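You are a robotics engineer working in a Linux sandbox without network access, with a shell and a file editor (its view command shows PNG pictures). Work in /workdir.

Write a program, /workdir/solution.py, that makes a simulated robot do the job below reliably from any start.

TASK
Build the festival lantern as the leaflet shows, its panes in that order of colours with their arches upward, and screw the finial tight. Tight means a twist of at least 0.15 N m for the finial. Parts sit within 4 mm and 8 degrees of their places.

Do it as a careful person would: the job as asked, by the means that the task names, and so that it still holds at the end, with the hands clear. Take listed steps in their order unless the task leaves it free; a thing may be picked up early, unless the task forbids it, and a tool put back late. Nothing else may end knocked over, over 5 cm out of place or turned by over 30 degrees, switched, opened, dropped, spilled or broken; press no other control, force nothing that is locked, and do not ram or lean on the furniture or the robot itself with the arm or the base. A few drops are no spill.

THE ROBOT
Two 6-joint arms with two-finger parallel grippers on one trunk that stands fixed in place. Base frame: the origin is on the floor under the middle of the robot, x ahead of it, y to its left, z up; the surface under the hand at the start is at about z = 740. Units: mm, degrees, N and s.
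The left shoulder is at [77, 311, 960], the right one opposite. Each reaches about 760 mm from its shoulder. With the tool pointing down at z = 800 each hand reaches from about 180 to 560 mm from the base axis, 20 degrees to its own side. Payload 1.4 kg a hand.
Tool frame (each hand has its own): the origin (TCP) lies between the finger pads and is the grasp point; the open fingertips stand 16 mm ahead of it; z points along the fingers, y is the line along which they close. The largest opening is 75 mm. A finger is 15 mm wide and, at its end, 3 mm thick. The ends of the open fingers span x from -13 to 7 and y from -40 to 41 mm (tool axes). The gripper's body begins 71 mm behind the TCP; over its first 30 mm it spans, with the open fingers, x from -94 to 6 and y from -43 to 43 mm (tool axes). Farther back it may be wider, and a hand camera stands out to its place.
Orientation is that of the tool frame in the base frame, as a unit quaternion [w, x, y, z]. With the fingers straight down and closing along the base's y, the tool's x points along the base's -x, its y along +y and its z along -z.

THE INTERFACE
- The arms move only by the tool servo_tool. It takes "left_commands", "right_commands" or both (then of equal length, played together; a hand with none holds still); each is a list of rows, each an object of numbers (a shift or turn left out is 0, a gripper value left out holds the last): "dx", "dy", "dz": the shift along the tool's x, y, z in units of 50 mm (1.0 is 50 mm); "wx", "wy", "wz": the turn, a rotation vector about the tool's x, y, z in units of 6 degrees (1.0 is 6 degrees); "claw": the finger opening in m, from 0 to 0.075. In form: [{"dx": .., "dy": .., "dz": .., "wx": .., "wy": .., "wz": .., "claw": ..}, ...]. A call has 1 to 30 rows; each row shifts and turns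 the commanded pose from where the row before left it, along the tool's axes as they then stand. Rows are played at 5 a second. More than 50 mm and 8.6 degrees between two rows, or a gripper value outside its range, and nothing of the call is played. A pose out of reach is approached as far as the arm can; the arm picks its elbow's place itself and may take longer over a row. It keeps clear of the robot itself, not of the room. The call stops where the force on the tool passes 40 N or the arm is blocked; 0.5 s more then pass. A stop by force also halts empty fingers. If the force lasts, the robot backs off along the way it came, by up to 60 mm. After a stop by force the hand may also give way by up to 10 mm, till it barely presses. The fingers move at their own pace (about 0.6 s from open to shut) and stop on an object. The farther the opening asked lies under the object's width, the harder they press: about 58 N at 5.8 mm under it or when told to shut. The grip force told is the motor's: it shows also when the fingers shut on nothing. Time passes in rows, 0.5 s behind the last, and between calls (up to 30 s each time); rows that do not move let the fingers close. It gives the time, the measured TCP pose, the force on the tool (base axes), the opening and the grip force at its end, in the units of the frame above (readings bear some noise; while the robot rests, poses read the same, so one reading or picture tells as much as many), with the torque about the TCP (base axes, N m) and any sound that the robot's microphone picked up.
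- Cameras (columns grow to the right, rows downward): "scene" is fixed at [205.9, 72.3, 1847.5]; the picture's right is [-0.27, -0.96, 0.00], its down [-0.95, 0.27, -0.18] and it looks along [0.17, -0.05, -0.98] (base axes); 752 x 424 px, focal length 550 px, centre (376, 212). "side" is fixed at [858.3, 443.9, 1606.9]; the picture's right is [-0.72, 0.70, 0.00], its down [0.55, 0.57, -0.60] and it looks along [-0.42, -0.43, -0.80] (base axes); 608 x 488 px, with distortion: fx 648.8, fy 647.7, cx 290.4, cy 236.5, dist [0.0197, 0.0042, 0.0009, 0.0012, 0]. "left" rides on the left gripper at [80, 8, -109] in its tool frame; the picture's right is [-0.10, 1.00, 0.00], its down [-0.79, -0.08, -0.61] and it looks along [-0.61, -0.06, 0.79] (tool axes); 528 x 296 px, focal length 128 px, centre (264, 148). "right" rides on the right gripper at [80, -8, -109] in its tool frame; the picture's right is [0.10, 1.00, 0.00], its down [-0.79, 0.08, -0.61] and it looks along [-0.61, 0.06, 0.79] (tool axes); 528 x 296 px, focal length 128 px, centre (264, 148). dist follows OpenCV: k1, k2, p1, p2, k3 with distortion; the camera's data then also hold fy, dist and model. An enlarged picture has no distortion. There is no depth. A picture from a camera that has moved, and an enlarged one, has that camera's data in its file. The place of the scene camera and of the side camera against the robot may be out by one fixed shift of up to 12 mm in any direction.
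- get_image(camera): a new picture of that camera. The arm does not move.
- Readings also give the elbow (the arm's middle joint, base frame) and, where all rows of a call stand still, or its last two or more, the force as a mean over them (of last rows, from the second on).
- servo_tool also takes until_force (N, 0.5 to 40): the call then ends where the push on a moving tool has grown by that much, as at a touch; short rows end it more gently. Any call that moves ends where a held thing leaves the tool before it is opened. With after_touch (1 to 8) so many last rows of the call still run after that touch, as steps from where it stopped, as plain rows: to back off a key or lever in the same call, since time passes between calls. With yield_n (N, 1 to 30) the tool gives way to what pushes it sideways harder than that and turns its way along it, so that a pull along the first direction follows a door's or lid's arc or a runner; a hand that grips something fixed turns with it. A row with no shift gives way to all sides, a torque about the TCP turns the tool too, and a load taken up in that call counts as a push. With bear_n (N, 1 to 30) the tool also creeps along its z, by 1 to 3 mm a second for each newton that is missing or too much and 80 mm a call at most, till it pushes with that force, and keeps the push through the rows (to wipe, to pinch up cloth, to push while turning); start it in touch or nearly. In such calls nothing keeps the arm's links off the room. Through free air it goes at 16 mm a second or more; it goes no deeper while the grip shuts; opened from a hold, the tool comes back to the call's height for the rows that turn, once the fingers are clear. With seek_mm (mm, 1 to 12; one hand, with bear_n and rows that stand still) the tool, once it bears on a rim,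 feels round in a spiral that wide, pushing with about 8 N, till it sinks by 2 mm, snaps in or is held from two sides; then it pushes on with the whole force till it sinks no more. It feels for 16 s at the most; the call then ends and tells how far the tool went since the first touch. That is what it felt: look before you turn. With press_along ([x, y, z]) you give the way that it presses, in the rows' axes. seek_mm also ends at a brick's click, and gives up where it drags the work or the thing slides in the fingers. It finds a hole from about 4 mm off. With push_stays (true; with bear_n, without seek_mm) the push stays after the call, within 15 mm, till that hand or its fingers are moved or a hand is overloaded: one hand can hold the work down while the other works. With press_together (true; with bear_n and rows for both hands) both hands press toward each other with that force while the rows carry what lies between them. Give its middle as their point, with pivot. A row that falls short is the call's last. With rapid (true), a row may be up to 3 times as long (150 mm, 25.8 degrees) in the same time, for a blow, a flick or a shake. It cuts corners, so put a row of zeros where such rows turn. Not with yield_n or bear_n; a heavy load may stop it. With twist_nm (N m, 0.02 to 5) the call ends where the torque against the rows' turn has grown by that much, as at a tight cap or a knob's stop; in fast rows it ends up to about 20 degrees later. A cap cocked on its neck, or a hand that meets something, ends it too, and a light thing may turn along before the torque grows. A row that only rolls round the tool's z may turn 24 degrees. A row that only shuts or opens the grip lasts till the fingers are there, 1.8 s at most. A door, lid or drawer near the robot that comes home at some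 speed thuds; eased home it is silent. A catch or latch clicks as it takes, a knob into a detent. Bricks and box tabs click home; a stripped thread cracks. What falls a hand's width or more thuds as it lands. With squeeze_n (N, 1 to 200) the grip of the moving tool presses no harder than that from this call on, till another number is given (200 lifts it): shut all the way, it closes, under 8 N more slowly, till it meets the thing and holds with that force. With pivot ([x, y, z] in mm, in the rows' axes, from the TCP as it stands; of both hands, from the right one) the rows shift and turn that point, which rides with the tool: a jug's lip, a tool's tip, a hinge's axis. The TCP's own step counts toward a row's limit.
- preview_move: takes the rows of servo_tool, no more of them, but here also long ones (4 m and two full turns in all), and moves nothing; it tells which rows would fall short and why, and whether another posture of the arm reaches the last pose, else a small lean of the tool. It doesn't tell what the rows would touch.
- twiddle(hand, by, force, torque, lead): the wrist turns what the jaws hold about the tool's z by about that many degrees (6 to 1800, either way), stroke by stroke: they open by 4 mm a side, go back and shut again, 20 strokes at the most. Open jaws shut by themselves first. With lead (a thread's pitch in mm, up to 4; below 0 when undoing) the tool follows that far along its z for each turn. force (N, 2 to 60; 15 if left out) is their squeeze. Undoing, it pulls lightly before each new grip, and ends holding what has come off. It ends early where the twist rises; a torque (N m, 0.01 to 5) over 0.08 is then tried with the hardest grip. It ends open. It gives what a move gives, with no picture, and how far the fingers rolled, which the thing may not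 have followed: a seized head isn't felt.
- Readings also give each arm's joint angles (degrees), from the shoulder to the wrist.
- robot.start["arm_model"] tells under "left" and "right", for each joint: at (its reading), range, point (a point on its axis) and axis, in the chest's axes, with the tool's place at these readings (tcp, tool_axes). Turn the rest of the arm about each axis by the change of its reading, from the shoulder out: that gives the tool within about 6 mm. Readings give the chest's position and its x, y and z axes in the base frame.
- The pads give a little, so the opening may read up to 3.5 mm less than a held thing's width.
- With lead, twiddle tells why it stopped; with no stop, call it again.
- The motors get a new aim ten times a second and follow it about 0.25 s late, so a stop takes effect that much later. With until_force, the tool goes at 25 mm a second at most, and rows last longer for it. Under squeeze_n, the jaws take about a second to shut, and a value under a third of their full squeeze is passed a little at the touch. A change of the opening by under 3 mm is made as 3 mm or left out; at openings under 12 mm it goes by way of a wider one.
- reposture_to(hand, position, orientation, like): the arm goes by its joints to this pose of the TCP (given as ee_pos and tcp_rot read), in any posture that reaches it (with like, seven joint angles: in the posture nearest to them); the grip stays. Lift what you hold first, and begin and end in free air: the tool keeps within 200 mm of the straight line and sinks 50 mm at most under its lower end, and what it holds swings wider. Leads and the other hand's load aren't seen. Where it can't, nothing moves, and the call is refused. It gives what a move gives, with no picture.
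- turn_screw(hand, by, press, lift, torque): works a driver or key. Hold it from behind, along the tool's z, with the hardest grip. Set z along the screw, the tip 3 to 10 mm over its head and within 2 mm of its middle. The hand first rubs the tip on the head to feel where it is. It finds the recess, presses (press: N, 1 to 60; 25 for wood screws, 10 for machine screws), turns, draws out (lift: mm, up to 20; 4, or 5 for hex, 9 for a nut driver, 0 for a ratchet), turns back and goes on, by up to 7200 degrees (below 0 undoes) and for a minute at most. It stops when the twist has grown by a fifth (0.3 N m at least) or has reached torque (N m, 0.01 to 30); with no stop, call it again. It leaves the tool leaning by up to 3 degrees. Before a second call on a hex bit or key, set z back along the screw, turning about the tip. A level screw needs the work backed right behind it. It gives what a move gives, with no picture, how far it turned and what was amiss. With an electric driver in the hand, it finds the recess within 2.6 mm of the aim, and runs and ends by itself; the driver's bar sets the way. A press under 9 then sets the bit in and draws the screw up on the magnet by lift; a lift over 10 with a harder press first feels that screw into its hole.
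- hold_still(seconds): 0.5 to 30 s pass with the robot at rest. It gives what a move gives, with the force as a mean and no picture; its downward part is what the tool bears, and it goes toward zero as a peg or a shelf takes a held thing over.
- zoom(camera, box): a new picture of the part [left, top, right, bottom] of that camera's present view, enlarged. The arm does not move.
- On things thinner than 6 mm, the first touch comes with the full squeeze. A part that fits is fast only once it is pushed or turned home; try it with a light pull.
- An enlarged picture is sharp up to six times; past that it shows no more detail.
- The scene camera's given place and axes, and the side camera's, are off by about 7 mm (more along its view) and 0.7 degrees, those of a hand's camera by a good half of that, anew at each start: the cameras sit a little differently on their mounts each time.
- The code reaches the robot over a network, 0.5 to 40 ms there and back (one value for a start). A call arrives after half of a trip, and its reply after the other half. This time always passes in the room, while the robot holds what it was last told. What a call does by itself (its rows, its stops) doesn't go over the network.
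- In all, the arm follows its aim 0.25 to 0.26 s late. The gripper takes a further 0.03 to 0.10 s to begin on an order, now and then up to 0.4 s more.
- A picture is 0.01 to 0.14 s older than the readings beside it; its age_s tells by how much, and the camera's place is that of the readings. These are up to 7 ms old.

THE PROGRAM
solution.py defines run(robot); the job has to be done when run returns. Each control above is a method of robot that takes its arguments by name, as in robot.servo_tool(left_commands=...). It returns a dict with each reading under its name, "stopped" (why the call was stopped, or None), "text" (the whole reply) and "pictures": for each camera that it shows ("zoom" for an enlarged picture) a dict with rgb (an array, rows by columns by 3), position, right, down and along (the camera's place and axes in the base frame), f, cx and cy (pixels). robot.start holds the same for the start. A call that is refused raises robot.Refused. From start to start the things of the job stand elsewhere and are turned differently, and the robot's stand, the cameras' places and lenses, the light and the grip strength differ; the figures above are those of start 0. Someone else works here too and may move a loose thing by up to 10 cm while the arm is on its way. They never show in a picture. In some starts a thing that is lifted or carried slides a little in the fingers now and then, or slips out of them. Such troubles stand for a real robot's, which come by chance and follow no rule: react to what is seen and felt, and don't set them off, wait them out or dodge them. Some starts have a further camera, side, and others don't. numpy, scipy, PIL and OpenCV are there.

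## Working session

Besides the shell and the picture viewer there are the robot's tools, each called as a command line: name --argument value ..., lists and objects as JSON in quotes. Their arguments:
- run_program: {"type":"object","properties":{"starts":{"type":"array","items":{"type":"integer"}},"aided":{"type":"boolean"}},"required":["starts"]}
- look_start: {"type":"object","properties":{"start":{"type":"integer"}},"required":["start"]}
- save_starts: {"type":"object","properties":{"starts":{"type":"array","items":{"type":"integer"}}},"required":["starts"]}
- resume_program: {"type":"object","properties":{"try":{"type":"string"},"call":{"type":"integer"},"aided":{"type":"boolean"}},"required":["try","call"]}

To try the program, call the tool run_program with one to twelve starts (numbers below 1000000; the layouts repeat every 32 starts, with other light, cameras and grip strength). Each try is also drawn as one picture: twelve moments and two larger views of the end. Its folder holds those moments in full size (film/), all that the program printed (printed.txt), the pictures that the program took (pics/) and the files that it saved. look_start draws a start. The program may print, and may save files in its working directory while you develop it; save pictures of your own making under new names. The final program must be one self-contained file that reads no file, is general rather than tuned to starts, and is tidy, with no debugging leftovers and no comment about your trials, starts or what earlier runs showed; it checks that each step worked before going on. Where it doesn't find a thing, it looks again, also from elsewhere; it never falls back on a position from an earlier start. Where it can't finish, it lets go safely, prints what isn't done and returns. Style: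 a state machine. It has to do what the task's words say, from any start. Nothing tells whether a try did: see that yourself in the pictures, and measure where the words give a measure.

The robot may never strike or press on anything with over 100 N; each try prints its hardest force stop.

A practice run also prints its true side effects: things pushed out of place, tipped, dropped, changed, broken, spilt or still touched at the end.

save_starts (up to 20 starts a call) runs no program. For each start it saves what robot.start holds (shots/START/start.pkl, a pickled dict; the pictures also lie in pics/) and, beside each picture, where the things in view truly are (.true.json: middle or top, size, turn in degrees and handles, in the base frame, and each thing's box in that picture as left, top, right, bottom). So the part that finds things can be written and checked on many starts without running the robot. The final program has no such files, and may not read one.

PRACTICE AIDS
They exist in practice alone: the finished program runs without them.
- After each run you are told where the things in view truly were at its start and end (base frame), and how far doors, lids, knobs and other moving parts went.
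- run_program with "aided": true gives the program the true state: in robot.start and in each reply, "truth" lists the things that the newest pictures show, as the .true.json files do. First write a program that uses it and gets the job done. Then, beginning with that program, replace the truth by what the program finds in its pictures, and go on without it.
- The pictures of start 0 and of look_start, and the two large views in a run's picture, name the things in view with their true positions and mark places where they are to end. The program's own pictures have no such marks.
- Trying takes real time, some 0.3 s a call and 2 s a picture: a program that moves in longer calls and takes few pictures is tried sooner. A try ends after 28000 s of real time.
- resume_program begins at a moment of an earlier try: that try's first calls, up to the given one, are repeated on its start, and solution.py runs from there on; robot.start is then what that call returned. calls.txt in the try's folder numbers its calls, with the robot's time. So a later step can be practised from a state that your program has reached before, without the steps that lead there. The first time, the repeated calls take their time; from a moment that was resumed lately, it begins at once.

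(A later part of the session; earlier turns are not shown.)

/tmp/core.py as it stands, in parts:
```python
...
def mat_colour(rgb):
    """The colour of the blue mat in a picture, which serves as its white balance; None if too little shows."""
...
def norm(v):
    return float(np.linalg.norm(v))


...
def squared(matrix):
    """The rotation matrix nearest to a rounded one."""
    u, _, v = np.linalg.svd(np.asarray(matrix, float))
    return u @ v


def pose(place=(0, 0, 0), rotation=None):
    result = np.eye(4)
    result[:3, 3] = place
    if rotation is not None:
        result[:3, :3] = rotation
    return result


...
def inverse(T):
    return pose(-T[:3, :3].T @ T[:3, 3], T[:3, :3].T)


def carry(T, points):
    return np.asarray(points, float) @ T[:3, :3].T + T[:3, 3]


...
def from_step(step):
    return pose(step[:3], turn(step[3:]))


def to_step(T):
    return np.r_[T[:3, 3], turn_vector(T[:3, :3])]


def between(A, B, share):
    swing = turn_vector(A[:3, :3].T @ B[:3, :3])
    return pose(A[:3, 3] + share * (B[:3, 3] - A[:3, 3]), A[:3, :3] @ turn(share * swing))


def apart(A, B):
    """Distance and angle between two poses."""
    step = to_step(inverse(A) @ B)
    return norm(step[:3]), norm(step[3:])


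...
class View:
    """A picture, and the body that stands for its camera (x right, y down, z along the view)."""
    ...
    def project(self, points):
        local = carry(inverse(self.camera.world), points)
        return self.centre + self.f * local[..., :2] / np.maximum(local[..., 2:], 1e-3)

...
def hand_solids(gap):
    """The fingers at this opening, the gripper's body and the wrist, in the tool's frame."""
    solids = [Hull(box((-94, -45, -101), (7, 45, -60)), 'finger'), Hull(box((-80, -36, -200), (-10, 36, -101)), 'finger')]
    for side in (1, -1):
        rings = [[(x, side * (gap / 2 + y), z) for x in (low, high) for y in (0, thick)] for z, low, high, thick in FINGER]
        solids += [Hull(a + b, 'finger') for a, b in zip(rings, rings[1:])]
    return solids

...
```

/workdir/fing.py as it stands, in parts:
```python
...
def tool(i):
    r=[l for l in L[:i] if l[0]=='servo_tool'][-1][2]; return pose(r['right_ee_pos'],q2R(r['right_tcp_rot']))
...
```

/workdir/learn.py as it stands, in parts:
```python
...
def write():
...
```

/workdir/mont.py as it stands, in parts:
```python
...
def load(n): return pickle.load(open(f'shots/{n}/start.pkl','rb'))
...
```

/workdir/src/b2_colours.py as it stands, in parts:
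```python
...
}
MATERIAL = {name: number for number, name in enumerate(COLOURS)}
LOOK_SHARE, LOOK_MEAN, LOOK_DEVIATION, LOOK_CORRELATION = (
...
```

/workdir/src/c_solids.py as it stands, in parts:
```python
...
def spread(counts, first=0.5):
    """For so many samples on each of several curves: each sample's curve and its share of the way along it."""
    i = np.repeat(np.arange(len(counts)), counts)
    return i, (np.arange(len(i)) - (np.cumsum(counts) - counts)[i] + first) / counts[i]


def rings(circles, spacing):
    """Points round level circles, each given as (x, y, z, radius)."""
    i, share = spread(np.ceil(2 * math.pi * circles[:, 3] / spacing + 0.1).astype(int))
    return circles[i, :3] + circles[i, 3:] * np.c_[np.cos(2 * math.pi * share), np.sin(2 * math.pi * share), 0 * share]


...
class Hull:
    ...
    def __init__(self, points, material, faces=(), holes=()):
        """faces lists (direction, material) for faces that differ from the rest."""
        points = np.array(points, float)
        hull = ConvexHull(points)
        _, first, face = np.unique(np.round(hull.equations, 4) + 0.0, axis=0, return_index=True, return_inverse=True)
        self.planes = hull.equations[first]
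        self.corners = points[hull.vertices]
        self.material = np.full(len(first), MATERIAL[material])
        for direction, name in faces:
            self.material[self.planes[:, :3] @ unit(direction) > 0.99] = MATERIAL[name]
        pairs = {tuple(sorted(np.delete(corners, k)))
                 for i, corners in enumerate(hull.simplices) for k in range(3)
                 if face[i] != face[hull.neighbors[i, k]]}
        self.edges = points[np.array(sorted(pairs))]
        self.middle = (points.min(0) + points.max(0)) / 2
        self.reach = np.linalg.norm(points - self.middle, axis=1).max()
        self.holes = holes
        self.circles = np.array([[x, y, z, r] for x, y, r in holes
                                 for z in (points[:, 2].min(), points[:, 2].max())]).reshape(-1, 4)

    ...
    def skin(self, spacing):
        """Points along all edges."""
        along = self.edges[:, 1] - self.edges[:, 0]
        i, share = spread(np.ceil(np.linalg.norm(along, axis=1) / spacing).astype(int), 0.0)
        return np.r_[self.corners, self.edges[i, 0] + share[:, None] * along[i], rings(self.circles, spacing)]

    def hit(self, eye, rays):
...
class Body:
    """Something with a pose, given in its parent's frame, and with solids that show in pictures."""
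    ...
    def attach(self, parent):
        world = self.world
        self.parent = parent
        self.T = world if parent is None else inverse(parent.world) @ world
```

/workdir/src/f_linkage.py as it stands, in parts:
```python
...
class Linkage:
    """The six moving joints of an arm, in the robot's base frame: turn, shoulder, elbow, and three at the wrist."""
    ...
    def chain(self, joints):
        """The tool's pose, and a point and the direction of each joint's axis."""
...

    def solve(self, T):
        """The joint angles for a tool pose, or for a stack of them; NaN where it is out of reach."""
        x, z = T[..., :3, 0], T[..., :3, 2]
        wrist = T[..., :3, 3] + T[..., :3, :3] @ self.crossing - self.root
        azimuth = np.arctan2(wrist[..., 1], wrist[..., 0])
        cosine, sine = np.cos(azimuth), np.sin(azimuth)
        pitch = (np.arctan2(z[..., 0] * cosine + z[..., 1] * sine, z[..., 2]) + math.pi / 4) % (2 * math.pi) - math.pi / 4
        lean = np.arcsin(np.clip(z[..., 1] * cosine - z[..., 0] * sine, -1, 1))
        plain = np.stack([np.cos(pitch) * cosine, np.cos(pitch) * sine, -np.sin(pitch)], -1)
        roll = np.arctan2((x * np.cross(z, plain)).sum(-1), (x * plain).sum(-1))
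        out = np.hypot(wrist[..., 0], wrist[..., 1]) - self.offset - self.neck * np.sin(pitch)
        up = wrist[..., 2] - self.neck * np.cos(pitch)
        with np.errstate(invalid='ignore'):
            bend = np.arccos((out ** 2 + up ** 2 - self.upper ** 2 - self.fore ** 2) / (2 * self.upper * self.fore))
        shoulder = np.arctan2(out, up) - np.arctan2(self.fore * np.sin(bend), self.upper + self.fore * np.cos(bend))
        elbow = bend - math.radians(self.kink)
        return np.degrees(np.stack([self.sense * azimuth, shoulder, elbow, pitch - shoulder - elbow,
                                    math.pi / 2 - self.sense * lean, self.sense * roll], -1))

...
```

```bash
cd /workdir && cat dev.py t_find.py errm.py c006.py explib.py e4.py
```

```text
import os, pickle, json, glob, sys, time
_src=''.join(open(f).read() for f in sorted(glob.glob('/workdir/src/*.py')))
open('/tmp/core.py','w').write(_src)
exec(compile(_src,'/tmp/core.py','exec'))
np.set_printoptions(precision=2, suppress=True, linewidth=200)
ORIGIN={0:(465,-30),1:(465,20),2:(465,-80),3:(565,70),4:(465,-30),5:(465,20),6:(515,20),7:(515,-80),8:(465,-80),9:(415,-30),10:(465,-30),11:(515,20)}
def origin(n): return np.array([*ORIGIN[n%32],749.])
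def q2R(q): return Rotation.from_quat([q[1],q[2],q[3],q[0]]).as_matrix()
def loadpic(f):
    c=json.load(open(f[:-4]+'.json')); c['rgb']=cv2.imread(f)[:,:,::-1].copy(); return c
def cam_pose(c):
    u,_,v=np.linalg.svd(np.array([c['right'],c['down'],c['along']],float).T); return pose(c['position'],u@v)
def overlay(view,scene,scale=2,match=None,spacing=3,only=None):
    im=cv2.resize(view.rgb[:,:,::-1],None,fx=scale,fy=scale,interpolation=cv2.INTER_CUBIC)
    eye=view.camera.world[:3,3]
    for b in only or scene:
        if not b.solids: continue
        loc,d=view.outline(b,spacing); P=carry(b.world,loc); px=view.project(P); i=np.flatnonzero(view.inside(px))
        if not len(i): continue
        al=unit(view.project(P[i]+.01*d[i]@b.world[:3,:3].T)-px[i]); n=al[:,::-1]*[1,-1]
        dep,_,_=view.cast(scene,np.r_[px[i]-.004*n,px[i]+.004*n]); ok=np.abs(dep.reshape(2,-1).min(0)-np.linalg.norm(P[i]-eye,axis=1))<1.2
        for p in px[i][ok]:
            q=np.round((p+.5)*scale-.5).astype(int); im[q[1]:q[1]+1,q[0]:q[0]+1]=(0,255,0)
    if match:
        for e in match.edges:
            if e.view is view:
                for p,w,m in zip(e.found,e.weight,e.misses()):
                    if w>.3 and abs(m)>1.5: cv2.circle(im,tuple(np.round((p+.5)*scale-.5).astype(int)),1,(0,0,255),-1)
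    return im
def sheet(ims,nc,out):
    H=max(i.shape[0] for i in ims); W=max(i.shape[1] for i in ims)
    ims=[cv2.copyMakeBorder(i,0,H-i.shape[0],0,W-i.shape[1],0) for i in ims]
    while len(ims)%nc: ims.append(ims[0]*0)
    cv2.imwrite(out,np.vstack([np.hstack(ims[i:i+nc]) for i in range(0,len(ims),nc)]))
def stocked():
    s=fixtures()+[Body('pillar',SOLIDS['pillar'],T.copy()) for T in PILLAR_STANDS]
    return s+[Body(c,SOLIDS[c],T.copy()) for c,T in zip(['pink','blue','blue','green','green','pink'],PANE_STANDS)]
from dev import *
def truth(n):
    d={}
    for cam in ('scene','side','left','right'):
        for t in json.load(open(f'shots/{n%32}/pics/000_{cam}.true.json'))['things']: d[t['name'].split()[-1]]=np.array(t['centre'])-origin(n)
    return d
def one(n):
    d=f'runs/006_start{n}/pics/'; P=[loadpic(d+f) for f in('004_scene.png','006_zoom.png','007_zoom.png','008_zoom.png')]; t=time.time()
    cam=Body('cam',T=cam_pose(P[0])); bal=mat_colour(P[0]['rgb']); vs=[View(p,cam,bal) for p in P]
    B=find_board(vs[0],749); cam.T=inverse(B)@cam.T; scene=stocked()
    Match(vs[:1],scene,{cam:[25,25,25,1.5,1.5,1.5]},[14,8,5]); m=Match(vs[1:],scene,{cam:[10,10,10,.6,.6,.6]},[6,4])
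    B2=cam_pose(P[0])@inverse(cam.T); out=f'{n} {B[:3,3]-origin(n)} {B2[:3,3]-origin(n)} {turn_vector(B2[:3,:3])} {np.round(m.support(),2)} {time.time()-t:.1f}s\n  '; tr=truth(n)
    for k in('dome','ring','candle','holder','bead','finial'):
        p=Part(k); t=time.time(); ok=find_part(vs[1:],p,scene,(-240,-620),(175,440))
        if ok:
            v=min(vs[1:],key=lambda v:np.abs((v.project(p.centre)-v.size/2)/v.size).max()); T=p.T; s=settle([v],p,scene,False); p.T=T; scene.append(p)
            out+=f'{k} {np.round(p.centre-tr.get(k,0))} t{angle_between(p.T[:3,2],UP):.0f} {s[1]:.2f}/{s[2]:.2f} {time.time()-t:.1f}s; '
        else: out+=k+' MISSING; '
    ims=[]
    for p in scene[16:]:
        v=min(vs[1:],key=lambda v:np.abs((v.project(p.centre)-v.size/2)/v.size).max()); c=v.project(p.centre); s=70/(p.radius*v.f/norm(p.centre-cam.T[:3,3]))
        ims.append(cv2.getRectSubPix(overlay(v,scene,s,only=[p],spacing=2/s),(170,170),tuple(map(float,(c+.5)*s))))
    return out,ims+[ims[0]*0]*(6-len(ims)),(cam.T,bal,[(p.name,p.T) for p in scene[16:]])
if __name__=='__main__':
    from multiprocessing import Pool
    N=[32,33,34,35,38,39,40,41]; R=Pool(2).map(one,N); print('\n'.join(r[0] for r in R)); sheet(sum([r[1] for r in R],[]),12,'v/a.png'); pickle.dump(dict(zip(N,[r[2] for r in R])),open('s006.pkl','wb'))
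from dev import *
R=pickle.load(open('c006.pkl','rb'))
def feats(L,q):
    T,P,A=L.chain(q); Rm=T[:3,:3]
    tw=lambda p,a: np.r_[Rm.T@np.cross(a,T[:3,3]-p)*math.pi/180,Rm.T@a]
    J=np.array([tw(p,a) for p,a in zip(P,A)]).T
    masses=[((P[1]+P[2])/2,1.,1),((P[2]+P[3])/2,1.,2),(P[4],.6,3),(carry(T,[-44,0,-100]),.9,5)]
    tau=np.array([sum(m*(np.cross(c-P[i],-UP)@A[i]) for c,m,k in masses if k>=i) for i in range(6)])/100
    F=dict(off=J,flex=(J*tau)[:,1:5],gain=J*(q-[0,40,70,30,90,0])/50,shift=np.r_[Rm.T,np.zeros((3,3))],tip=np.array([tw(L.root,a) for a in np.eye(3)]).T,
      toolt=np.eye(6)[:,:3],toolr=np.eye(6)[:,3:],play=(J*np.tanh(tau*10))[:,3:5],
      link=np.array([np.r_[Rm.T@unit(P[2]-P[1]),0,0,0],np.r_[Rm.T@unit(P[3]-P[2]),0,0,0]]).T,
      twist=np.array([tw(P[i],unit(P[i+1]-P[i])) for i in (1,2)]+[tw(P[i],np.cross(A[i],unit(P[i+1]-P[i]))) for i in (1,2)]).T)
    F['ro']=J*np.array([0,0,0,1,1,1])[:,None]; F['wr']=np.r_[np.zeros((3,3)),Rm.T]; F['sc']=np.r_[Rm.T*(T[:3,3]-[450,0,900])/100,np.zeros((3,3))]
    return T,J,F
D=[]
for n,obs in R.items():
    st=pickle.load(open(f'shots/{n-32}/start.pkl','rb'))
    for h in('left','right'):
        L=Linkage(st['arm_model'][h],pose((0,0,960))); rows=[]; qp=None
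        for o in obs:
            if o['h']!=h: continue
            T,J,F=feats(L,o['q']); y=to_step(inverse(o['T'])@pose(origin(n))@o['true'])
            F['dir']=J*np.sign(o['q']-qp) if qp is not None else J*0; qp=o['q']
            rows.append((y,o['cov']*1+np.diag([.1,.1,.1,.04,.04,.04])**2,J,F,o['q']))
        D.append(rows)
print('fk check',apart(T,o['T']),L.solve(T)-o['q'])
def nll(S,ret=False):
    tot=0; E=[]; TH=[]
    for rows in D:
        ks=[k for k in S if k!='white']; sig=np.concatenate([np.broadcast_to(S[k],rows[0][3][k].shape[1]) for k in ks]); P=np.diag(sig**2); x=np.zeros(len(sig)); e=[]
        for y,C,J,F,q in rows:
            H=np.concatenate([F[k] for k in ks],1); V=H@P@H.T+C+J@np.diag(np.broadcast_to(S['white'],6)**2)@J.T; r=y-H@x; K=P@H.T@np.linalg.inv(V)
            tot+=r@np.linalg.solve(V,r)+np.linalg.slogdet(V)[1]; x=x+K@r; P=P-K@H@P; e.append(r)
        E.append(e); TH.append(x)
    return (tot,np.array(E),np.array(TH)) if ret else tot
S=dict(off=1.5,flex=.1,gain=.1,shift=2,tip=.3,toolt=3,toolr=.4,play=.1,link=1,twist=.2,dir=.05,ro=.5,wr=.3,sc=.2,white=.05)
for it in range(0):
    for k in S:
        S[k]=min([S[k]*f for f in (.4,.7,1,1.4,2.5)],key=lambda v:nll({**S,k:v}))
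t,E,TH=nll(S,True); print({k:round(v,3) for k,v in S.items()},t)
for i in (0,1,2,3,5,8,13): print(i,np.sqrt((E[:,i]**2).mean(0)))
print(TH[:,:10]); print(TH.mean(0)); print(TH.std(0))
ks=[k for k in S if k!='white']; names=[f'{k}{i}' for k in ks for i in range(D[0][0][3][k].shape[1])]
sig=np.concatenate([np.broadcast_to(max(S[k],.3),D[0][0][3][k].shape[1]) for k in ks]).astype(float); mu=sig*0; wh=np.ones(6)*.05
for it in range(150):
    X=[];V=[];RES=[]
    for rows in D:
        A=np.diag(1/sig**2); b=mu/sig**2
        for y,C,J,F,q in rows:
            H=np.concatenate([F[k] for k in ks],1); Wt=np.linalg.inv(C+J@np.diag(wh**2)@J.T); A+=H.T@Wt@H; b+=H.T@Wt@y
        P=np.linalg.inv(A); x=P@b; X.append(x); V.append(np.diag(P))
        RES.append([y-np.concatenate([F[k] for k in ks],1)@x for y,C,J,F,q in rows])
    X=np.array(X); sig=np.sqrt((X**2).mean(0)+np.mean(V,0))
RES=np.array(RES); print(' '.join(f'{n}={s:.2f}({m:.2f})' for n,s,m in zip(names,sig,X.mean(0)) if s>.03)); print(np.sqrt((RES**2).mean((0,1))))
i=[k for k,n in enumerate(names) if n[:3] in('off','shi') or n[:5]=='toolt']

print(np.median([np.sqrt(np.diag(r[1])) for rows in D for r in rows],0))
print(RES[3]);print(RES[15])# camera poses for run 006 hand views
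from dev import *
def one(n):
    d=f'runs/006_start{n}/'; L=pickle.load(open(d+'log.pkl','rb')); out=[]; W=pose(-origin(n)); scene=stocked(); bal={}; obs=[]
    fs=iter([f for f in sorted(glob.glob(d+'pics/*.png')) if '/000_' not in f])
    for i,l in enumerate(L):
        if l[0] in('get_image','zoom'): f=next(fs)
        if l[0]=='servo_tool': r=l[2]
        if l[0] in('get_image','zoom') and l[1]['camera'] in('left','right'):
            h=l[1]['camera']
            if l[0]=='get_image': obs.append(dict(h=h,f=[f],r=r,cmd=l[4][h]))
            else: obs[-1]['f'].append(f)
    for h in('left','right'):
        b=[mat_colour(loadpic(o['f'][0])['rgb']) for o in obs if o['h']==h]; bal[h]=np.median([x for x in b if x is not None],0)
    for o in obs:
        h=o['h']; r=o['r']; P=[loadpic(f) for f in o['f']]; T=pose(r[h+'_ee_pos'],q2R(r[h+'_tcp_rot']))
        tool=Body('tool',hand_solids(round(r[h+'_finger_gap'])),W@T); cam=Body('cam',T=inverse(T)@cam_pose(P[0]),parent=tool); vs=[View(p,cam,bal[h]) for p in P]
        m=Match(vs[:1],scene+[tool],{tool:[10,10,10,3,3,3]},[24,16,10,6,4])
        m=Match(vs,scene+[tool],{tool:[10,10,10,3,3,3]},[6,4])
        o.update(T=T,true=tool.T,cov=m.covariance,mount=cam.T,sup=m.support(),bal=bal[h],q=np.array(r[h+'_joint angles'])[[0,1,3,4,5,6]])
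    return obs
if __name__=='__main__':
    from multiprocessing import Pool
    N=[32,33,34,35,38,39,40,41]; R=dict(zip(N,Pool(2).map(one,N))); pickle.dump(R,open('c006.pkl','wb'))
    for n,obs in R.items():
        for h in('left','right'):
            e=np.array([np.r_[o['true'][:3,3]+origin(n)-o['T'][:3,3],turn_vector(o['true'][:3,:3]@o['T'][:3,:3].T)] for o in obs if o['h']==h]); s=np.array([o['sup'] for o in obs if o['h']==h])
            print(n,h[0],e.mean(0),e.std(0),s.min(0),s.mean(0))
import numpy as np, pickle, cv2
from scipy.spatial.transform import Rotation as Rot
np.set_printoptions(precision=2, suppress=True, linewidth=200)
def q2R(q): return Rot.from_quat([q[1],q[2],q[3],q[0]]).as_matrix()
def rv(v): return Rot.from_rotvec(np.radians(v)).as_matrix()
def lg(R): return np.degrees(Rot.from_matrix(R).as_rotvec())
DOWN=np.diag([-1.,1,-1])
def down(yaw=0,pitch=0,roll=0): return rv([0,0,yaw])@DOWN@rv([0,pitch,0])@rv([roll,0,0])
import math
class Kin:
    def __init__(s,model,chest=np.array([0,0,960.])):
        use=[0,1,3,4,5,6]
        s.q0=np.array(model['at'])[use]; s.lim=np.array(model['range'])[use]
        s.P=np.array(model['point'])[use]+chest; s.A=np.array(model['axis'])[use]; s.A/=np.linalg.norm(s.A,axis=1)[:,None]
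        s.tcp=np.array(model['tcp'])+chest; u,_,v=np.linalg.svd(np.array(model['tool_axes']).T); s.R0=u@v
        s.sg=s.A[0,2]
        s.base=np.array([s.P[0,0],s.P[0,1],s.P[1,2]]); s.r0=np.linalg.norm(s.P[1]-s.base)
        s.L1=np.linalg.norm(s.P[2]-s.P[1]); s.L2=np.linalg.norm(s.P[3]-s.P[2])
        d=s.P[3]-s.P[2]; s.bend=math.degrees(math.acos(d[2]/s.L2))-s.q0[1]-s.q0[2]
        W=s.P[4]+s.A[4]*((s.P[5]-s.P[4])@s.A[4]); s.L3=np.linalg.norm(W-s.P[3]); s.w=s.R0.T@(W-s.tcp)
    def fk(s,q):
        R=np.eye(3); t=np.zeros(3)
        for i in range(6):
            Ri=rv(s.A[i]*(q[i]-s.q0[i])); t=t+R@(s.P[i]-Ri@s.P[i]); R=R@Ri
        return R@s.tcp+t, R@s.R0
    def ik(s,p,R):
        W=p+R@s.w-s.base; a=math.atan2(W[1],W[0]); e=np.array([math.cos(a),math.sin(a),0]); n=np.array([-e[1],e[0],0])
        z=R[:,2]; th=math.atan2(z@e,z[2])%(2*math.pi)
        if th>1.75*math.pi: th-=2*math.pi
        lat=math.asin(np.clip(z@n,-1,1))
        x0=np.array([math.cos(th)*e[0],math.cos(th)*e[1],-math.sin(th)]); y0=np.cross(z,x0)
        roll=math.atan2(R[:,0]@y0,R[:,0]@x0)
        r=W@e-s.r0-s.L3*math.sin(th); h=W[2]-s.L3*math.cos(th); D=math.hypot(r,h)
        c=(D*D-s.L1**2-s.L2**2)/(2*s.L1*s.L2)
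        if abs(c)>1: return None
        b=math.acos(c); q2=math.atan2(r,h)-math.atan2(s.L2*math.sin(b),s.L1+s.L2*c)
        q2=math.degrees(q2); q4=math.degrees(b)-s.bend
        return np.array([s.sg*math.degrees(a),q2,q4,math.degrees(th)-q2-q4,90-s.sg*math.degrees(lat),s.sg*math.degrees(roll)])
    def margin(s,p,R):
        q=s.ik(np.array(p,float),R)
        if q is None: return -99
        m=np.minimum(q-s.lim[:,0],s.lim[:,1]-q); m[2]=min(m[2],q[2]+s.bend-8)
        return m.min()
class X:
    def __init__(s,robot):
        s.r=robot; s.last=robot.start; s.log=[]; s.K={h:Kin(robot.start['arm_model'][h]) for h in ('left','right')} if 'arm_model' in robot.start else None
        s.cmd={h:(np.array(s.last[h+'_ee_pos'],float),q2R(s.last[h+'_tcp_rot'])) for h in ('left','right')}
    def call(s,name,**k):
        r=getattr(s.r,name)(**k)
        if 'left_ee_pos' in r: s.last=r
        s.log.append((name,k,{a:b for a,b in r.items() if a!='pictures'},{c:{a:b for a,b in p.items() if a!='rgb'} for c,p in r.get('pictures',{}).items()},dict(s.cmd)))
        return r
    def pose(s,h): return np.array(s.last[h+'_ee_pos'],float),q2R(s.last[h+'_tcp_rot'])
    def rows(s,h,p,R,step=30,astep=7):
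        p0,R0=s.cmd[h]; p=np.array(p,float); w=lg(R0.T@R)
        n=int(max(1,np.ceil(np.linalg.norm(p-p0)/step),np.ceil(np.linalg.norm(w)/astep)))
        out=[]
        for i in range(n):
            Ri=R0@rv(w*i/n); d=Ri.T@(p-p0)/n/50
            out.append(dict(dx=d[0],dy=d[1],dz=d[2],wx=w[0]/n/6,wy=w[1]/n/6,wz=w[2]/n/6))
        s.cmd[h]=(p,R); return out
    def go(s,h,p,R=None,claw=None,step=30,astep=7,wait=0,quiet=False,**k):
        if R is None: R=s.cmd[h][1]
        p0,R0=s.cmd[h]
        for u in np.linspace(0.1,1,10):
            if s.K and s.K[h].margin(p0+(np.array(p)-p0)*u,R0@rv(lg(R0.T@R)*u))<1: print('UNREACHABLE',h,p,u); return None
        rows=s.rows(h,p,R,step,astep)+[{'dx':0} for _ in range(wait)]
        if claw is not None: rows[0]['claw']=claw/1000
        for i in range(0,len(rows),30):
            r=s.call('servo_tool',**{h+'_commands':[{a:float(b) for a,b in x.items()} for x in rows[i:i+30]]},**k)
        if not quiet: s.show(h)
        if r['stopped']: s.cmd[h]=s.pose(h)
        return r
    def show(s,h):
        pm,Rm=s.pose(h); p,R=s.cmd[h]; r=s.last
        print(h[0],'t',r['time_s'],'cmd',p,'err',pm-p,lg(Rm@R.T),'F',r[h+'_ft_force'],'gap',r[h+'_finger_gap'],r[h+'_gripper_force'],'q',r[h+'_joint angles'],r['stopped'] or '')
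    def save(s): pickle.dump(s.log,open('log.pkl','wb'))
    def zoom_at(s,cam,P,half,pic=None):
        if cam in ('left','right'):
            p,R=s.pose(cam); c=s.r.start['pictures'][cam]; R0=q2R(s.r.start[cam+'_tcp_rot'])
            A=np.array([c['right'],c['down'],c['along']])@R0@R.T; o=p+R@R0.T@(c['position']-s.r.start[cam+'_ee_pos'])
        else:
            c=s.r.start['pictures'][cam]; A=np.array([c['right'],c['down'],c['along']]); o=c['position']
        v=A@(np.array(P)-o); u=np.array([c['cx'],c['cy']])+c['f']*v[:2]/v[2]; H,W=c['rgb'].shape[:2]
        hh=min(half*c['f']/v[2],H/2-1); hw=hh*W/H
        u=np.clip(u,[hw,hh],[W-hw,H-hh])
        return s.call('zoom',camera=cam,box=[float(a) for a in (u[0]-hw,u[1]-hh,u[0]+hw,u[1]+hh)])
    def radial(s,h,p,pitch,dyaw=0):
        return down(np.degrees(np.arctan2(p[1]-(300 if h=='left' else -300),p[0]-60))+dyaw,-pitch)
def jgo(x,h,q1,claw=None,wait=0):
    K=x.K[h]; q0=K.ik(*x.cmd[h]); n=4
    while True:
        P=[K.fk(q0+(q1-q0)*u) for u in np.linspace(0,1,n+1)]
        if max(np.linalg.norm(a[0]-b[0]) for a,b in zip(P,P[1:]))<35 and max(np.linalg.norm(lg(a[1].T@b[1])) for a,b in zip(P,P[1:]))<7: break
        n+=2
    rows=[]
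    for p,R in P[1:]: rows+=x.rows(h,p,R,50,8.5)
    rows+=[{'dx':0} for _ in range(wait)]
    if claw is not None: rows[0]['claw']=claw/1000
    for i in range(0,len(rows),30):
        r=x.call('servo_tool',**{h+'_commands':[{a:float(b) for a,b in y.items()} for y in rows[i:i+30]]})
        if r['stopped']: print('STOP',h,r['stopped']); x.cmd[h]=x.pose(h); return
PTS=np.array([[0,40,16],[0,-40,16],[105,0,-105],[105,0,-135],[-94,60,-50],[-94,-60,-50],[7,65,-50],[7,-65,-50]])
def safe(K,q0,q1,O):
    for u in np.linspace(0,1,15):
        p,R=K.fk(q0+(q1-q0)*u); W=PTS@R.T+p
        if W[:,2].min()<880 or W[:,0].max()>O[0]+130 or W[:,0].min()<130 and abs(W[:,1]).min()<380: return False
    return True
def run(robot):
    x=X(robot); rng=np.random.default_rng(int(abs(robot.start['pictures']['scene']['position'][0])*10))
    th=robot.start['truth']; th=th['things'] if isinstance(th,dict) else th
    p=np.array([t['centre'] for t in th if 'pillar' in t['name']]); O=np.array([p[:,0].min()+100,p[:,1].max()-200,749]); print(O)
    park={}
    for h,s in (('left',1),('right',-1)):
        P=np.array([190,s*500,1000.]); park[h]=x.K[h].ik(P,x.radial(h,P,0)); jgo(x,h,park[h])
    x.call('get_image',camera='scene')
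    if 'side' in robot.start['pictures']: x.call('get_image',camera='side')
    for P,hw in (([-40,230,20],210),([-40,-60,20],230),([-40,-350,20],230),([260,0,120],170)): x.zoom_at('scene',O+P,hw)
    for h,s in (('left',1),('right',-1)):
        K=x.K[h]; q=park[h]; k=0
        for tries in range(5000):
            P=O+[rng.uniform(-180,70),rng.uniform(-100,300) if s>0 else rng.uniform(-300,80),rng.uniform(140,200)]
            R=x.radial(h,P,rng.uniform(0,45),rng.uniform(-45,45))@rv([0,0,rng.uniform(-90,90)*(rng.random()<.4)])
            if K.margin(P,R)<4 or not safe(K,q,K.ik(P,R),O): continue
            if k==13 and not safe(K,K.ik(P,R),park[h],O): continue
            q=K.ik(P,R); jgo(x,h,q,claw={1:40,2:12,3:75}.get(k),wait=1); x.call('get_image',camera=h)
            if k in (0,1,2): x.call('zoom',camera=h,box=[194,120,334,198.5])
            if k in (4,5): x.zoom_at(h,O+[0,0,20],90)
            k+=1
            if k==14: break
        jgo(x,h,park[h])
    x.save()
```

View /workdir/start0/pics/000_side.png

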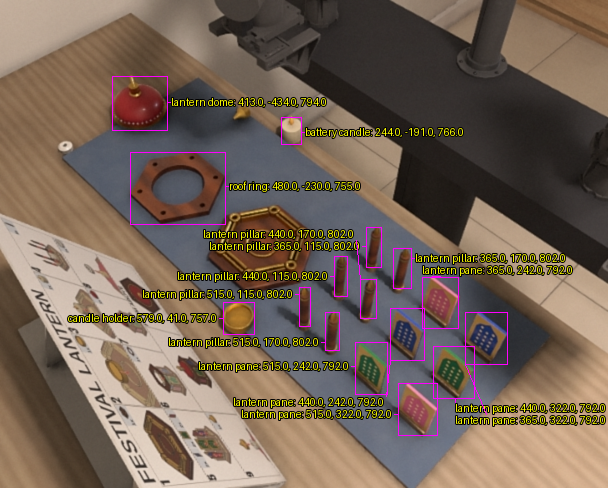

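```bash
cd /workdir && ls runs/006_start32/pics | head -20; python3 -c "
import pickle,json
s=pickle.load(open('shots/0/start.pkl','rb'))
print(json.dumps(s['arm_model']['left']))
print(s['text'][:1500])
"; cat shots/0/pics/000_scene.true.json | head -c 1200; cat fingfit.py | head -40
```

```text
000_left.json
000_left.png
000_right.json
000_right.png
000_scene.json
000_scene.png
000_side.json
000_side.png
004_scene.json
004_scene.png
005_side.json
005_side.png
006_zoom.json
006_zoom.png
007_zoom.json
007_zoom.png
008_zoom.json
008_zoom.png
009_zoom.json
009_zoom.png
{"at": [-32.48, 4.65, 0.0, 102.42, 72.84, 90.41, -32.39], "range": [[-148.0, 173.0], [-88.0, 118.0], [0.0, 0.0], [2.0, 175.0], [-88.0, 88.0], [2.0, 178.0], [-118.0, 118.0]], "point": [[60.0, 300.0, -40.9], [76.9, 310.7, 0.0], [76.9, 310.7, 0.0], [94.9, 322.2, 263.1], [307.4, 457.4, 248.6], [340.8, 478.7, 174.7], [307.4, 457.8, 139.3]], "axis": [[0.0, 0.0, -1.0], [-0.537, 0.8436, 0.0], [0.0, 0.0, 0.0], [-0.537, 0.8436, 0.0], [-0.537, 0.8436, 0.0], [0.8436, 0.537, 0.0017], [0.0024, -0.007, 1.0]], "slides": [false, false, false, false, false, false, false], "tcp": [263.0, 458.6, 8.4], "tool_axes": [[-1.0, -0.0016, 0.0024], [-0.0016, 1.0, 0.007], [-0.0024, 0.007, -1.0]]}
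time_s: 0.0
left_ee_pos: [263.2, 458.7, 968.5]
left_tcp_rot: [-0.001, -0.001, 1.0, 0.003]
left_ft_force: [1.1, 0.5, -0.2]
left_torque: [0.0, -0.01, 0.05]
left_finger_gap: 75.0
left_gripper_force: 0.1
left_joint angles: [-32.5, 4.6, 0.0, 102.4, 72.8, 90.4, -32.4]
left_elbow: [95.1, 322.0, 1223.1]
right_ee_pos: [303.8, -138.1, 994.1]
right_tcp_rot: [0.0, -0.002, 1.0, 0.002]
right_ft_force: [0.0, 0.2, 0.8]
right_torque: [0.0, 0.02, 0.01]
right_finger_gap: 75.0
right_gripper_force: 0.1
right_joint angles: [29.2, 12.7, 0.0, 87.2, 79.9, 89.7, 29.1]
right_elbow: [128.1, -262.0, 1218.0]
chest position: [0.1, -0.0, 959.9]
chest axes: [[1.0, 0.0, 0.0], [0.0, 1.0, 0.0], [0.0, 0.0, 1.0]]
{"time_s": 0.0, "things": [{"name": "lantern pillar", "centre": [365.0, 115.0, 802.0], "size": [15.0, 15.0, 106.0], "yaw": -90.0, "tilt": 0, "foot_top_z": [749.0, 855.0], "box": [321, 232, 332, 245]}, {"name": "lantern pane", "centre": [365.0, 242.0, 792.0], "size": [47.0, 4.0, 86.0], "yaw": -90.0, "tilt": 0, "foot_top_z": [749.0, 835.0], "box": [246, 250, 279, 263]}, {"name": "lantern pillar", "centre": [440.0, 115.0, 802.0], "size": [15.0, 15.0, 106.0], "yaw": -90.0, "tilt": 0, "foot_top_z": [749.0, 855.0], "box": [311, 194, 323, 209]}, {"name": "lantern pane", "centre": [440.0, 322.0, 792.0], "size": [47.0, 4.0, 86.0], "yaw": -90.0, "tilt": 0, "foot_top_z": [749.0, 835.0], "box": [194, 223, 231, 237]}, {"name": "lantern pillar", "centre": [515.0, 115.0, 802.0], "size": [15.0, 15.0, 106.0], "yaw": -90.0, "tilt": 0, "foot_top_z": [749.0, 855.0], "box": [301, 156, 313, 174]}, {"name": "lantern pane", "centre": [440.0, 242.0, 792.0], "size": [47.0, 4.0, 86.0], "yaw": -90.0, "tilt": 0, "foot_top_z": [749.0, 835.0], "box": [236, 212, 270, 227]}, {"name": "lantern pillar", "centre": [365.0, 170.0, 802.0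], "size": [15.0, 15.0, 106.0], "yaw": -90.0, "tilt": 0, "foot_top_z": [749.0, 855.0from bundle import *
def q2R(q): return Rotation.from_quat([q[1],q[2],q[3],q[0]]).as_matrix()
F=dict(xa=-5,t0=1.5,z1=-10,xc=-28,xd=7,t1=6,i1=0,z2=-42,xe=-62,xf=7,t2=27,i2=1.5,i0=0,zt=14.5,xt=5,t1b=6,t2b=24)
def fk(F,gap):
    g=type('g',(),F); S=[]
    for s in (1,-1):
        def sec(z,xa,xb,i,t,tb=None): return [(xa,s*(gap/2+i),z),(xb,s*(gap/2+i),z),(xa,s*(gap/2+(tb or t)),z),(xb,s*(gap/2+t),z)]
        a=sec(16,g.xa,g.xt,g.i0,g.t0)+[(6.3,s*(gap/2+g.i0),g.zt)]; b=sec(g.z1,g.xc,g.xd,g.i1,g.t1); c=sec(g.z2,g.xe,g.xf,g.i2,g.t2)
        S+=[Hull(a+b,'finger'),Hull(b+c,'finger')]
    return S
data=[]; mounts={}
for n in range(6):
    d=f'runs/005_start{n}/'; L=pickle.load(open(d+'log.pkl','rb')); fs=sorted(glob.glob(d+'pics/*zoom.png')); k=0; st=pickle.load(open(f'shots/{n}/start.pkl','rb'))
    for l in L:
        if l[0]=='servo_tool': r=l[2]
        if l[0]=='zoom':
            h=l[1]['camera']; p=loadpic(fs[k]); k+=1
            M=inverse(pose(r[h+'_ee_pos'],q2R(r[h+'_tcp_rot'])))@cam_pose(p)
            if (n,h) not in mounts: mounts[n,h]=Body('m',T=M.copy()); mounts[n,h].M0=M
            data.append((View(p,mounts[n,h],mat_colour(st['pictures'][h]['rgb'])),r[h+'_finger_gap']))
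names=[n for n in F if n not in ('t1b','t2b','i0')]; F0=dict(F); free=list(mounts.values())
for it,srch in enumerate([24,16,10,7,5,4,4,4]):
    N=len(names)+6*len(free); H=np.zeros((N,N)); g=np.zeros(N)
    for k,n in enumerate(names): s=3 if it>1 else .01; H[k,k]=1/s**2; g[k]=(F0[n]-F[n])/s**2
    for k,b in enumerate(free):
        i=len(names)+6*k; w=1/np.array([2.5]*3+[.25]*3)**2; H[i:i+6,i:i+6]+=np.diag(w); g[i:i+6]-=w*to_step(inverse(b.M0)@b.T)
    tot=good=0
    for v,gap in data:
        b=Body('f',fk(F,gap)); blocker=Body('x',[Hull(box((-95,-75,-100),(8,75,-40)),'finger')])
        e=Edges(v,b,[b,blocker],srch,3.); r=e.misses(); J=np.zeros((len(r),N)); J[:,len(names):]=e.jacobian(free); p0=v.project(e.local); l0=v.outline(b,3.)[0]
        for k,n in enumerate(names):
            loc=v.outline(Body('',fk({**F,n:F[n]+1e-4},gap)),3.)[0]
            if len(loc)==len(l0) and np.abs(loc-l0).max()<.01: J[:,k]=((v.project(loc[e.index])-p0)*e.normal).sum(1)/1e-4
        w=e.weight/(1+(r/(srch*.4))**2)**2*np.where(e.local[:,2]>-12,1,.3); H+=J.T@(J*w[:,None]); g+=J.T@(w*r); tot+=len(r); good+=(e.weight*(abs(r)<1)).sum()
    C=np.linalg.inv(H); d=C@g
    for k,n in enumerate(names): F[n]+=d[k]
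    for k,b in enumerate(free): b.T=b.T@from_step(d[len(names)+6*k:][:6])
    print(it,tot,good/tot)
print(' '.join(f'{n}={F[n]:.2f}({C[k,k]**.5:.2f})' for k,n in enumerate(names)))
for k,b in mounts.items(): print(k,b.T[:3,3]-b.M0[:3,3],turn_vector(b.T[:3,:3]@b.M0[:3,:3].T))
```

```bash
cd /workdir && cat > src/h_arm.py <<'EOF'


# ---------------------------------------------------------------------------- cameras and arms

class Setback(Exception):
    """A step has not worked out."""


class Eye:
    """One of the robot's cameras."""

    def __init__(self, robot, name):
        picture = robot.start['pictures'][name]
        axes = squared(np.c_[picture['right'], picture['down'], picture['along']])
        self.robot, self.name, self.body = robot, name, Body(name, T=pose(picture['position'], axes))
        self.balances = []
        self.wide = self.view(picture)

    def view(self, picture, wide=True):
        balance = mat_colour(picture['rgb']) if wide else None
        if balance is not None:
            self.balances.append(balance)
        return View(picture, self.body, np.median(self.balances, 0) if self.balances else USUAL_MAT)

    def look(self):
        self.wide = self.view(self.robot.get_image(camera=self.name)['pictures'][self.name])
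        return self.wide

    def zoom(self, point, radius):
        """An enlarged view of what lies within a radius of a point."""
        size = self.wide.size
        far = max(carry(inverse(self.body.world), point)[2], 30.0)
        half = size * np.clip(radius * self.wide.f / far / size[1], 1 / 12, 0.49)
        middle = np.clip(self.wide.project(point) + 0.5, half, size - half)
        reply = self.robot.zoom(camera=self.name, box=[float(each) for each in np.r_[middle - half, middle + half]])
        return self.view(reply['pictures']['zoom'], wide=False)


class Arm:
    """An arm: where its hand truly is, and how to send it somewhere.

    The readings miss some faults: offsets of the joints, their sag under weight, play in the wrist, and the
    true places of the arm's foot and of its fingers. Each look through the hand's camera tells more about them.
    """

    FAULTS = np.r_[0.4, 0.45, 0.1, 2.2, 1.5, 1.6, 0.05, 0.05, 0.35, 0.9, 0.35,
                   16, 12, 16, 0.4, 1.0, 0.7, 0.5, 0.5, 0.5, 0.2, 0.2, 0.2]
    DRIFT = np.r_[0.03, 0.03, 0.03, 0.08, 0.08, 0.08, np.zeros(5), 0.15, 0.15, 0.15, np.zeros(9)]
    ROW = ('dx', 'dy', 'dz', 'wx', 'wy', 'wz')

    def __init__(self, robot, side):
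        start = robot.start
        self.robot, self.side, self.outward = robot, side, 1 if side == 'left' else -1
        chest = pose(start['chest position'], squared(np.transpose(start['chest axes'])))
        self.linkage = Linkage(start['arm_model'][side], chest)
        self.tool, self.load, self.ready = Body('hand', T=self.reading_in(start)), None, False
        self.eye = Eye(robot, side)
        self.eye.body.attach(self.tool)
        self.faults, self.spread = np.zeros(len(self.FAULTS)), np.diag(self.FAULTS ** 2)
        self.board = np.eye(4)
        self.note(start)
        self.aim = self.read

    # where the hand is

    def reading_in(self, reply):
        return pose(reply[self.side + '_ee_pos'], Rotation.from_quat(np.roll(reply[self.side + '_tcp_rot'], -1)).as_matrix())

    def note(self, reply):
        self.read, self.stopped = self.reading_in(reply), reply.get('stopped')
        self.gap = reply[self.side + '_finger_gap']
        self.force, self.torque = np.array(reply[self.side + '_ft_force']), np.array(reply[self.side + '_torque'])
        self.tool.solids = hand_solids(round(self.gap))
        self.locate()

    def locate(self):
        root = pose(self.linkage.root)
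        self.foot = inverse(self.board) @ root @ from_step(self.faults[11:17]) @ inverse(root)
        self.fingers = from_step(self.faults[17:])
        self.joints = self.linkage.solve(self.read, clip=True)
        self.joints = self.joints + self.give(self.joints) @ self.faults[:11]
        self.tool.T = self.pose_at(self.joints)

    def give(self, joints):
        """How far the joints stand from their readings for one unit of each of their faults."""
        T, points, axes = self.linkage.chain(joints)
        middles = np.r_[(points[1:3] + points[2:4]) / 2, points[4:5], carry(T, [[-44, 0, -100]])]
        borne = np.array([1.0, 1.0, 0.6, 0.9]) * (np.arange(6)[:, None] <= [1, 2, 3, 5])
        load = (np.cross(UP, borne @ middles - borne.sum(1)[:, None] * points) * axes).sum(1) / 100
        return np.c_[np.eye(6), np.diag(load)[:, 1:5], np.diag(np.tanh(10 * load))[:, 3]]

    def pose_at(self, joints):
        return self.foot @ self.linkage.chain(joints)[0] @ self.fingers

    def joints_for(self, T):
        return self.linkage.solve(inverse(self.foot) @ T @ inverse(self.fingers))

    def margin(self, joints):
        return self.linkage.margin(joints - self.faults[:6])

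    def reading_for(self, joints):
        nearly = joints - self.give(joints) @ self.faults[:11]
        return self.linkage.chain(joints - self.give(nearly) @ self.faults[:11])[0]

    def effects(self):
        """How the hand's pose, in its own frame, depends on the faults."""
        T, points, axes = self.linkage.chain(self.joints)
        points, axes = np.r_[points, [self.linkage.root] * 3], np.r_[axes, np.eye(3)]
        turns = np.c_[np.radians(np.cross(axes, T[:3, 3] - points)) @ T[:3, :3], axes @ T[:3, :3]].T
        return np.c_[turns[:, :6] @ self.give(self.joints), np.r_[T[:3, :3].T, np.zeros((3, 3))], turns[:, 6:], np.eye(6)]

    def doubt(self, wobble=1.0):
        """The covariance of the hand's pose before a look."""
        self.spread = self.spread + np.diag((wobble * self.DRIFT) ** 2)
        return self.effects() @ self.spread @ self.effects().T

    def learn(self, seen, doubt):
        """Takes in the pose of the hand that a look has shown, and its covariance."""
        effects = self.effects()
        before = effects @ self.spread @ effects.T
        gain = self.spread @ effects.T @ np.linalg.inv(before)
        for _ in range(2):
            self.locate()
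            self.faults = self.faults + gain @ to_step(inverse(self.tool.T) @ seen)
        self.spread = self.spread - gain @ (before - doubt) @ gain.T
        self.locate()

    # moving it

    def play(self, readings, claw=None, **options):
        """Aims the tool at one pose after another, a row each. Tells whether all rows were played."""
        steps = [to_step(inverse(a) @ b) / [50, 50, 50, 6, 6, 6] for a, b in zip([self.aim] + readings, readings)]
        rows = [dict(zip(self.ROW, map(float, step))) for step in steps]
        if claw is not None:
            rows[0]['claw'] = float(np.clip(claw, 0, 75)) / 1000
        for first in range(0, len(rows), 30):
            self.note(self.robot.servo_tool(**{self.side + '_commands': rows[first:first + 30]}, **options))
            self.aim = self.read if self.stopped else readings[min(first + 30, len(rows)) - 1]
            if self.stopped:
                return False
        return True

    def follow(self, way, claw=None):
        """Moves through free air, by these joint angles."""
        readings = [self.reading_for(joints) for joints in way]
        self.aim = self.read
        if not self.play(readings + readings[-1:], claw):
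            raise Setback(f'the {self.side} arm was stopped: {self.stopped}')
        self.aim = self.read

    def line(self, start, end, pace):
        """Joint angles along the straight line between two poses."""
        far, angle = apart(start, end)
        count = math.ceil(max(far, 4.5 * angle, 0.01) / pace)
        way = self.joints_for(np.array([between(start, end, (k + 1) / count) for k in range(count)]))
        if self.margin(way).min() < 0:
            raise Setback(f'the {self.side} arm cannot reach there')
        return list(way)

    def glide(self, T, pace=12.0, within=None):
        """Moves straight to a pose, and then corrects till the hand is within so many mm of it."""
        self.follow(self.line(self.tool.T, T, pace))
        for _ in range(4 if within else 0):
            far, angle = apart(self.tool.T, T)
            if far < within and angle < within:
                break
            self.follow(self.line(self.tool.T, T, pace))

    def open(self, gap):
        self.play([self.aim] * 3, gap)

    def shut(self, squeeze):
        self.play([self.aim] * 6, 0, squeeze_n=squeeze)
EOF
python3 - <<'EOF'
import re
p='/workdir/src/f_linkage.py'; s=open(p).read()
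s=s.replace('''    def solve(self, T):
        """The joint angles for a tool pose, or for a stack of them; NaN where it is out of reach."""''','''    def solve(self, T, clip=False):
        """The joint angles for a tool pose, or for a stack of them; out of reach they are NaN, or clipped."""''')
s=s.replace('''        with np.errstate(invalid='ignore'):
            bend = np.arccos((out ** 2 + up ** 2 - self.upper ** 2 - self.fore ** 2) / (2 * self.upper * self.fore))
''','''        stretch = (out ** 2 + up ** 2 - self.upper ** 2 - self.fore ** 2) / (2 * self.upper * self.fore)
        bend = np.where(clip | (np.abs(stretch) <= 1), np.arccos(np.clip(stretch, -1, 1)), np.nan)
''')
open(p,'w').write(s)
p='/workdir/src/c_solids.py'; s=open(p).read()
s=s.replace('''        self.corners = points[hull.vertices]
''','''        self.corners, self.triangles = points[hull.vertices], points[hull.simplices]
''')
s=s.replace('''        """Points along all edges."""
        along = self.edges[:, 1] - self.edges[:, 0]
        i, share = spread(np.ceil(np.linalg.norm(along, axis=1) / spacing).astype(int), 0.0)
        return np.r_[self.corners, self.edges[i, 0] + share[:, None] * along[i], rings(self.circles, spacing)]
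''','''        """Points along all edges, and fewer over the faces."""
        def along(starts, ends, step):
            i, share = spread(np.ceil(np.linalg.norm(ends - starts, axis=1) / step + 1e-6).astype(int), 0.0)
            return i, starts[i] + share[:, None] * (ends - starts)[i]

        i, feet = along(self.triangles[:, 0], self.triangles[:, 1], 2 * spacing)
        faces = along(feet, self.triangles[i, 2], 2 * spacing)[1]
        faces = faces[np.unique(np.round(faces / (2 * spacing)), axis=0, return_index=True)[1]]
        for x, y, r in self.holes:
            faces = faces[np.hypot(faces[:, 0] - x, faces[:, 1] - y) > r]
        return np.r_[self.corners, along(self.edges[:, 0], self.edges[:, 1], spacing)[1], faces, rings(self.circles, spacing)]
''')
open(p,'w').write(s)
EOF
python3 - <<'EOF'
import pickle,numpy as np
R=pickle.load(open('/workdir/c006.pkl','rb'))
b=np.array([o['bal'] for n in R for o in R[n][::14]]); print(b.mean(0),b.std(0))
EOF
ls runs/004_start0/pics | wc -l; ls v | head -50
```

```text
[-0.0489952   0.08471981  4.653771  ] [0.02939741 0.02621833 0.06228322]
136
a.png
b.png
m1.png
m2.png
```

```bash
cd /workdir && cat >> src/b2_colours.py <<'EOF'
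EOF
python3 - <<'EOF'
p='/workdir/src/b2_colours.py'; s=open(p).read()
s=s.replace("MATERIAL = {name","USUAL_MAT = np.array([-0.05, 0.085, 4.65])\nMATERIAL = {name",1)
open(p,'w').write(s)
EOF
python3 - <<'EOF'
import pickle
L=pickle.load(open('/workdir/runs/004_start0/log.pkl','rb'))
import glob
fs=iter([f for f in sorted(glob.glob('/workdir/runs/004_start0/pics/*.png')) if '/000_' not in f])
for l in L:
    if l[0]=='servo_tool': r=l[2]
    if l[0] in('get_image','zoom'):
        f=next(fs)
        if l[1]['camera'] in('side','scene'): print(f[-14:],l[0],l[1]['camera'],r['left_ee_pos'],r['right_ee_pos'])
EOF
```

```text
s/003_zoom.png zoom scene [263.2, 458.8, 968.5] [559.0, -250.7, 1050.0]
s/007_zoom.png zoom scene [263.2, 458.8, 968.5] [559.2, -250.7, 1049.5]
s/008_zoom.png zoom scene [263.2, 458.8, 968.5] [559.2, -250.7, 1049.5]
s/009_zoom.png zoom side [263.2, 458.8, 968.5] [559.2, -250.7, 1049.5]
s/013_zoom.png zoom scene [263.3, 458.8, 968.6] [560.1, -251.1, 1049.5]
s/014_zoom.png zoom scene [263.3, 458.8, 968.6] [560.1, -251.1, 1049.5]
s/015_zoom.png zoom side [263.3, 458.8, 968.6] [560.1, -251.1, 1049.5]
s/017_zoom.png zoom scene [263.2, 458.8, 968.6] [561.1, -250.5, 1049.4]
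/143_scene.png get_image scene [250.9, 447.9, 978.4] [248.1, -451.7, 996.2]
s/144_zoom.png zoom scene [250.9, 447.9, 978.4] [248.1, -451.7, 996.2]
s/145_side.png get_image side [250.9, 447.9, 978.4] [248.1, -451.7, 996.2]
s/146_zoom.png zoom side [250.9, 447.9, 978.4] [248.1, -451.7, 996.2]
s/147_zoom.png zoom side [250.9, 447.9, 978.4] [248.1, -451.7, 996.2]
s/148_zoom.png zoom side [250.9, 447.9, 978.4] [248.1, -451.7, 996.2]
s/149_zoom.png zoom scene [250.9, 447.9, 978.4] [248.1, -451.7, 996.2]
```

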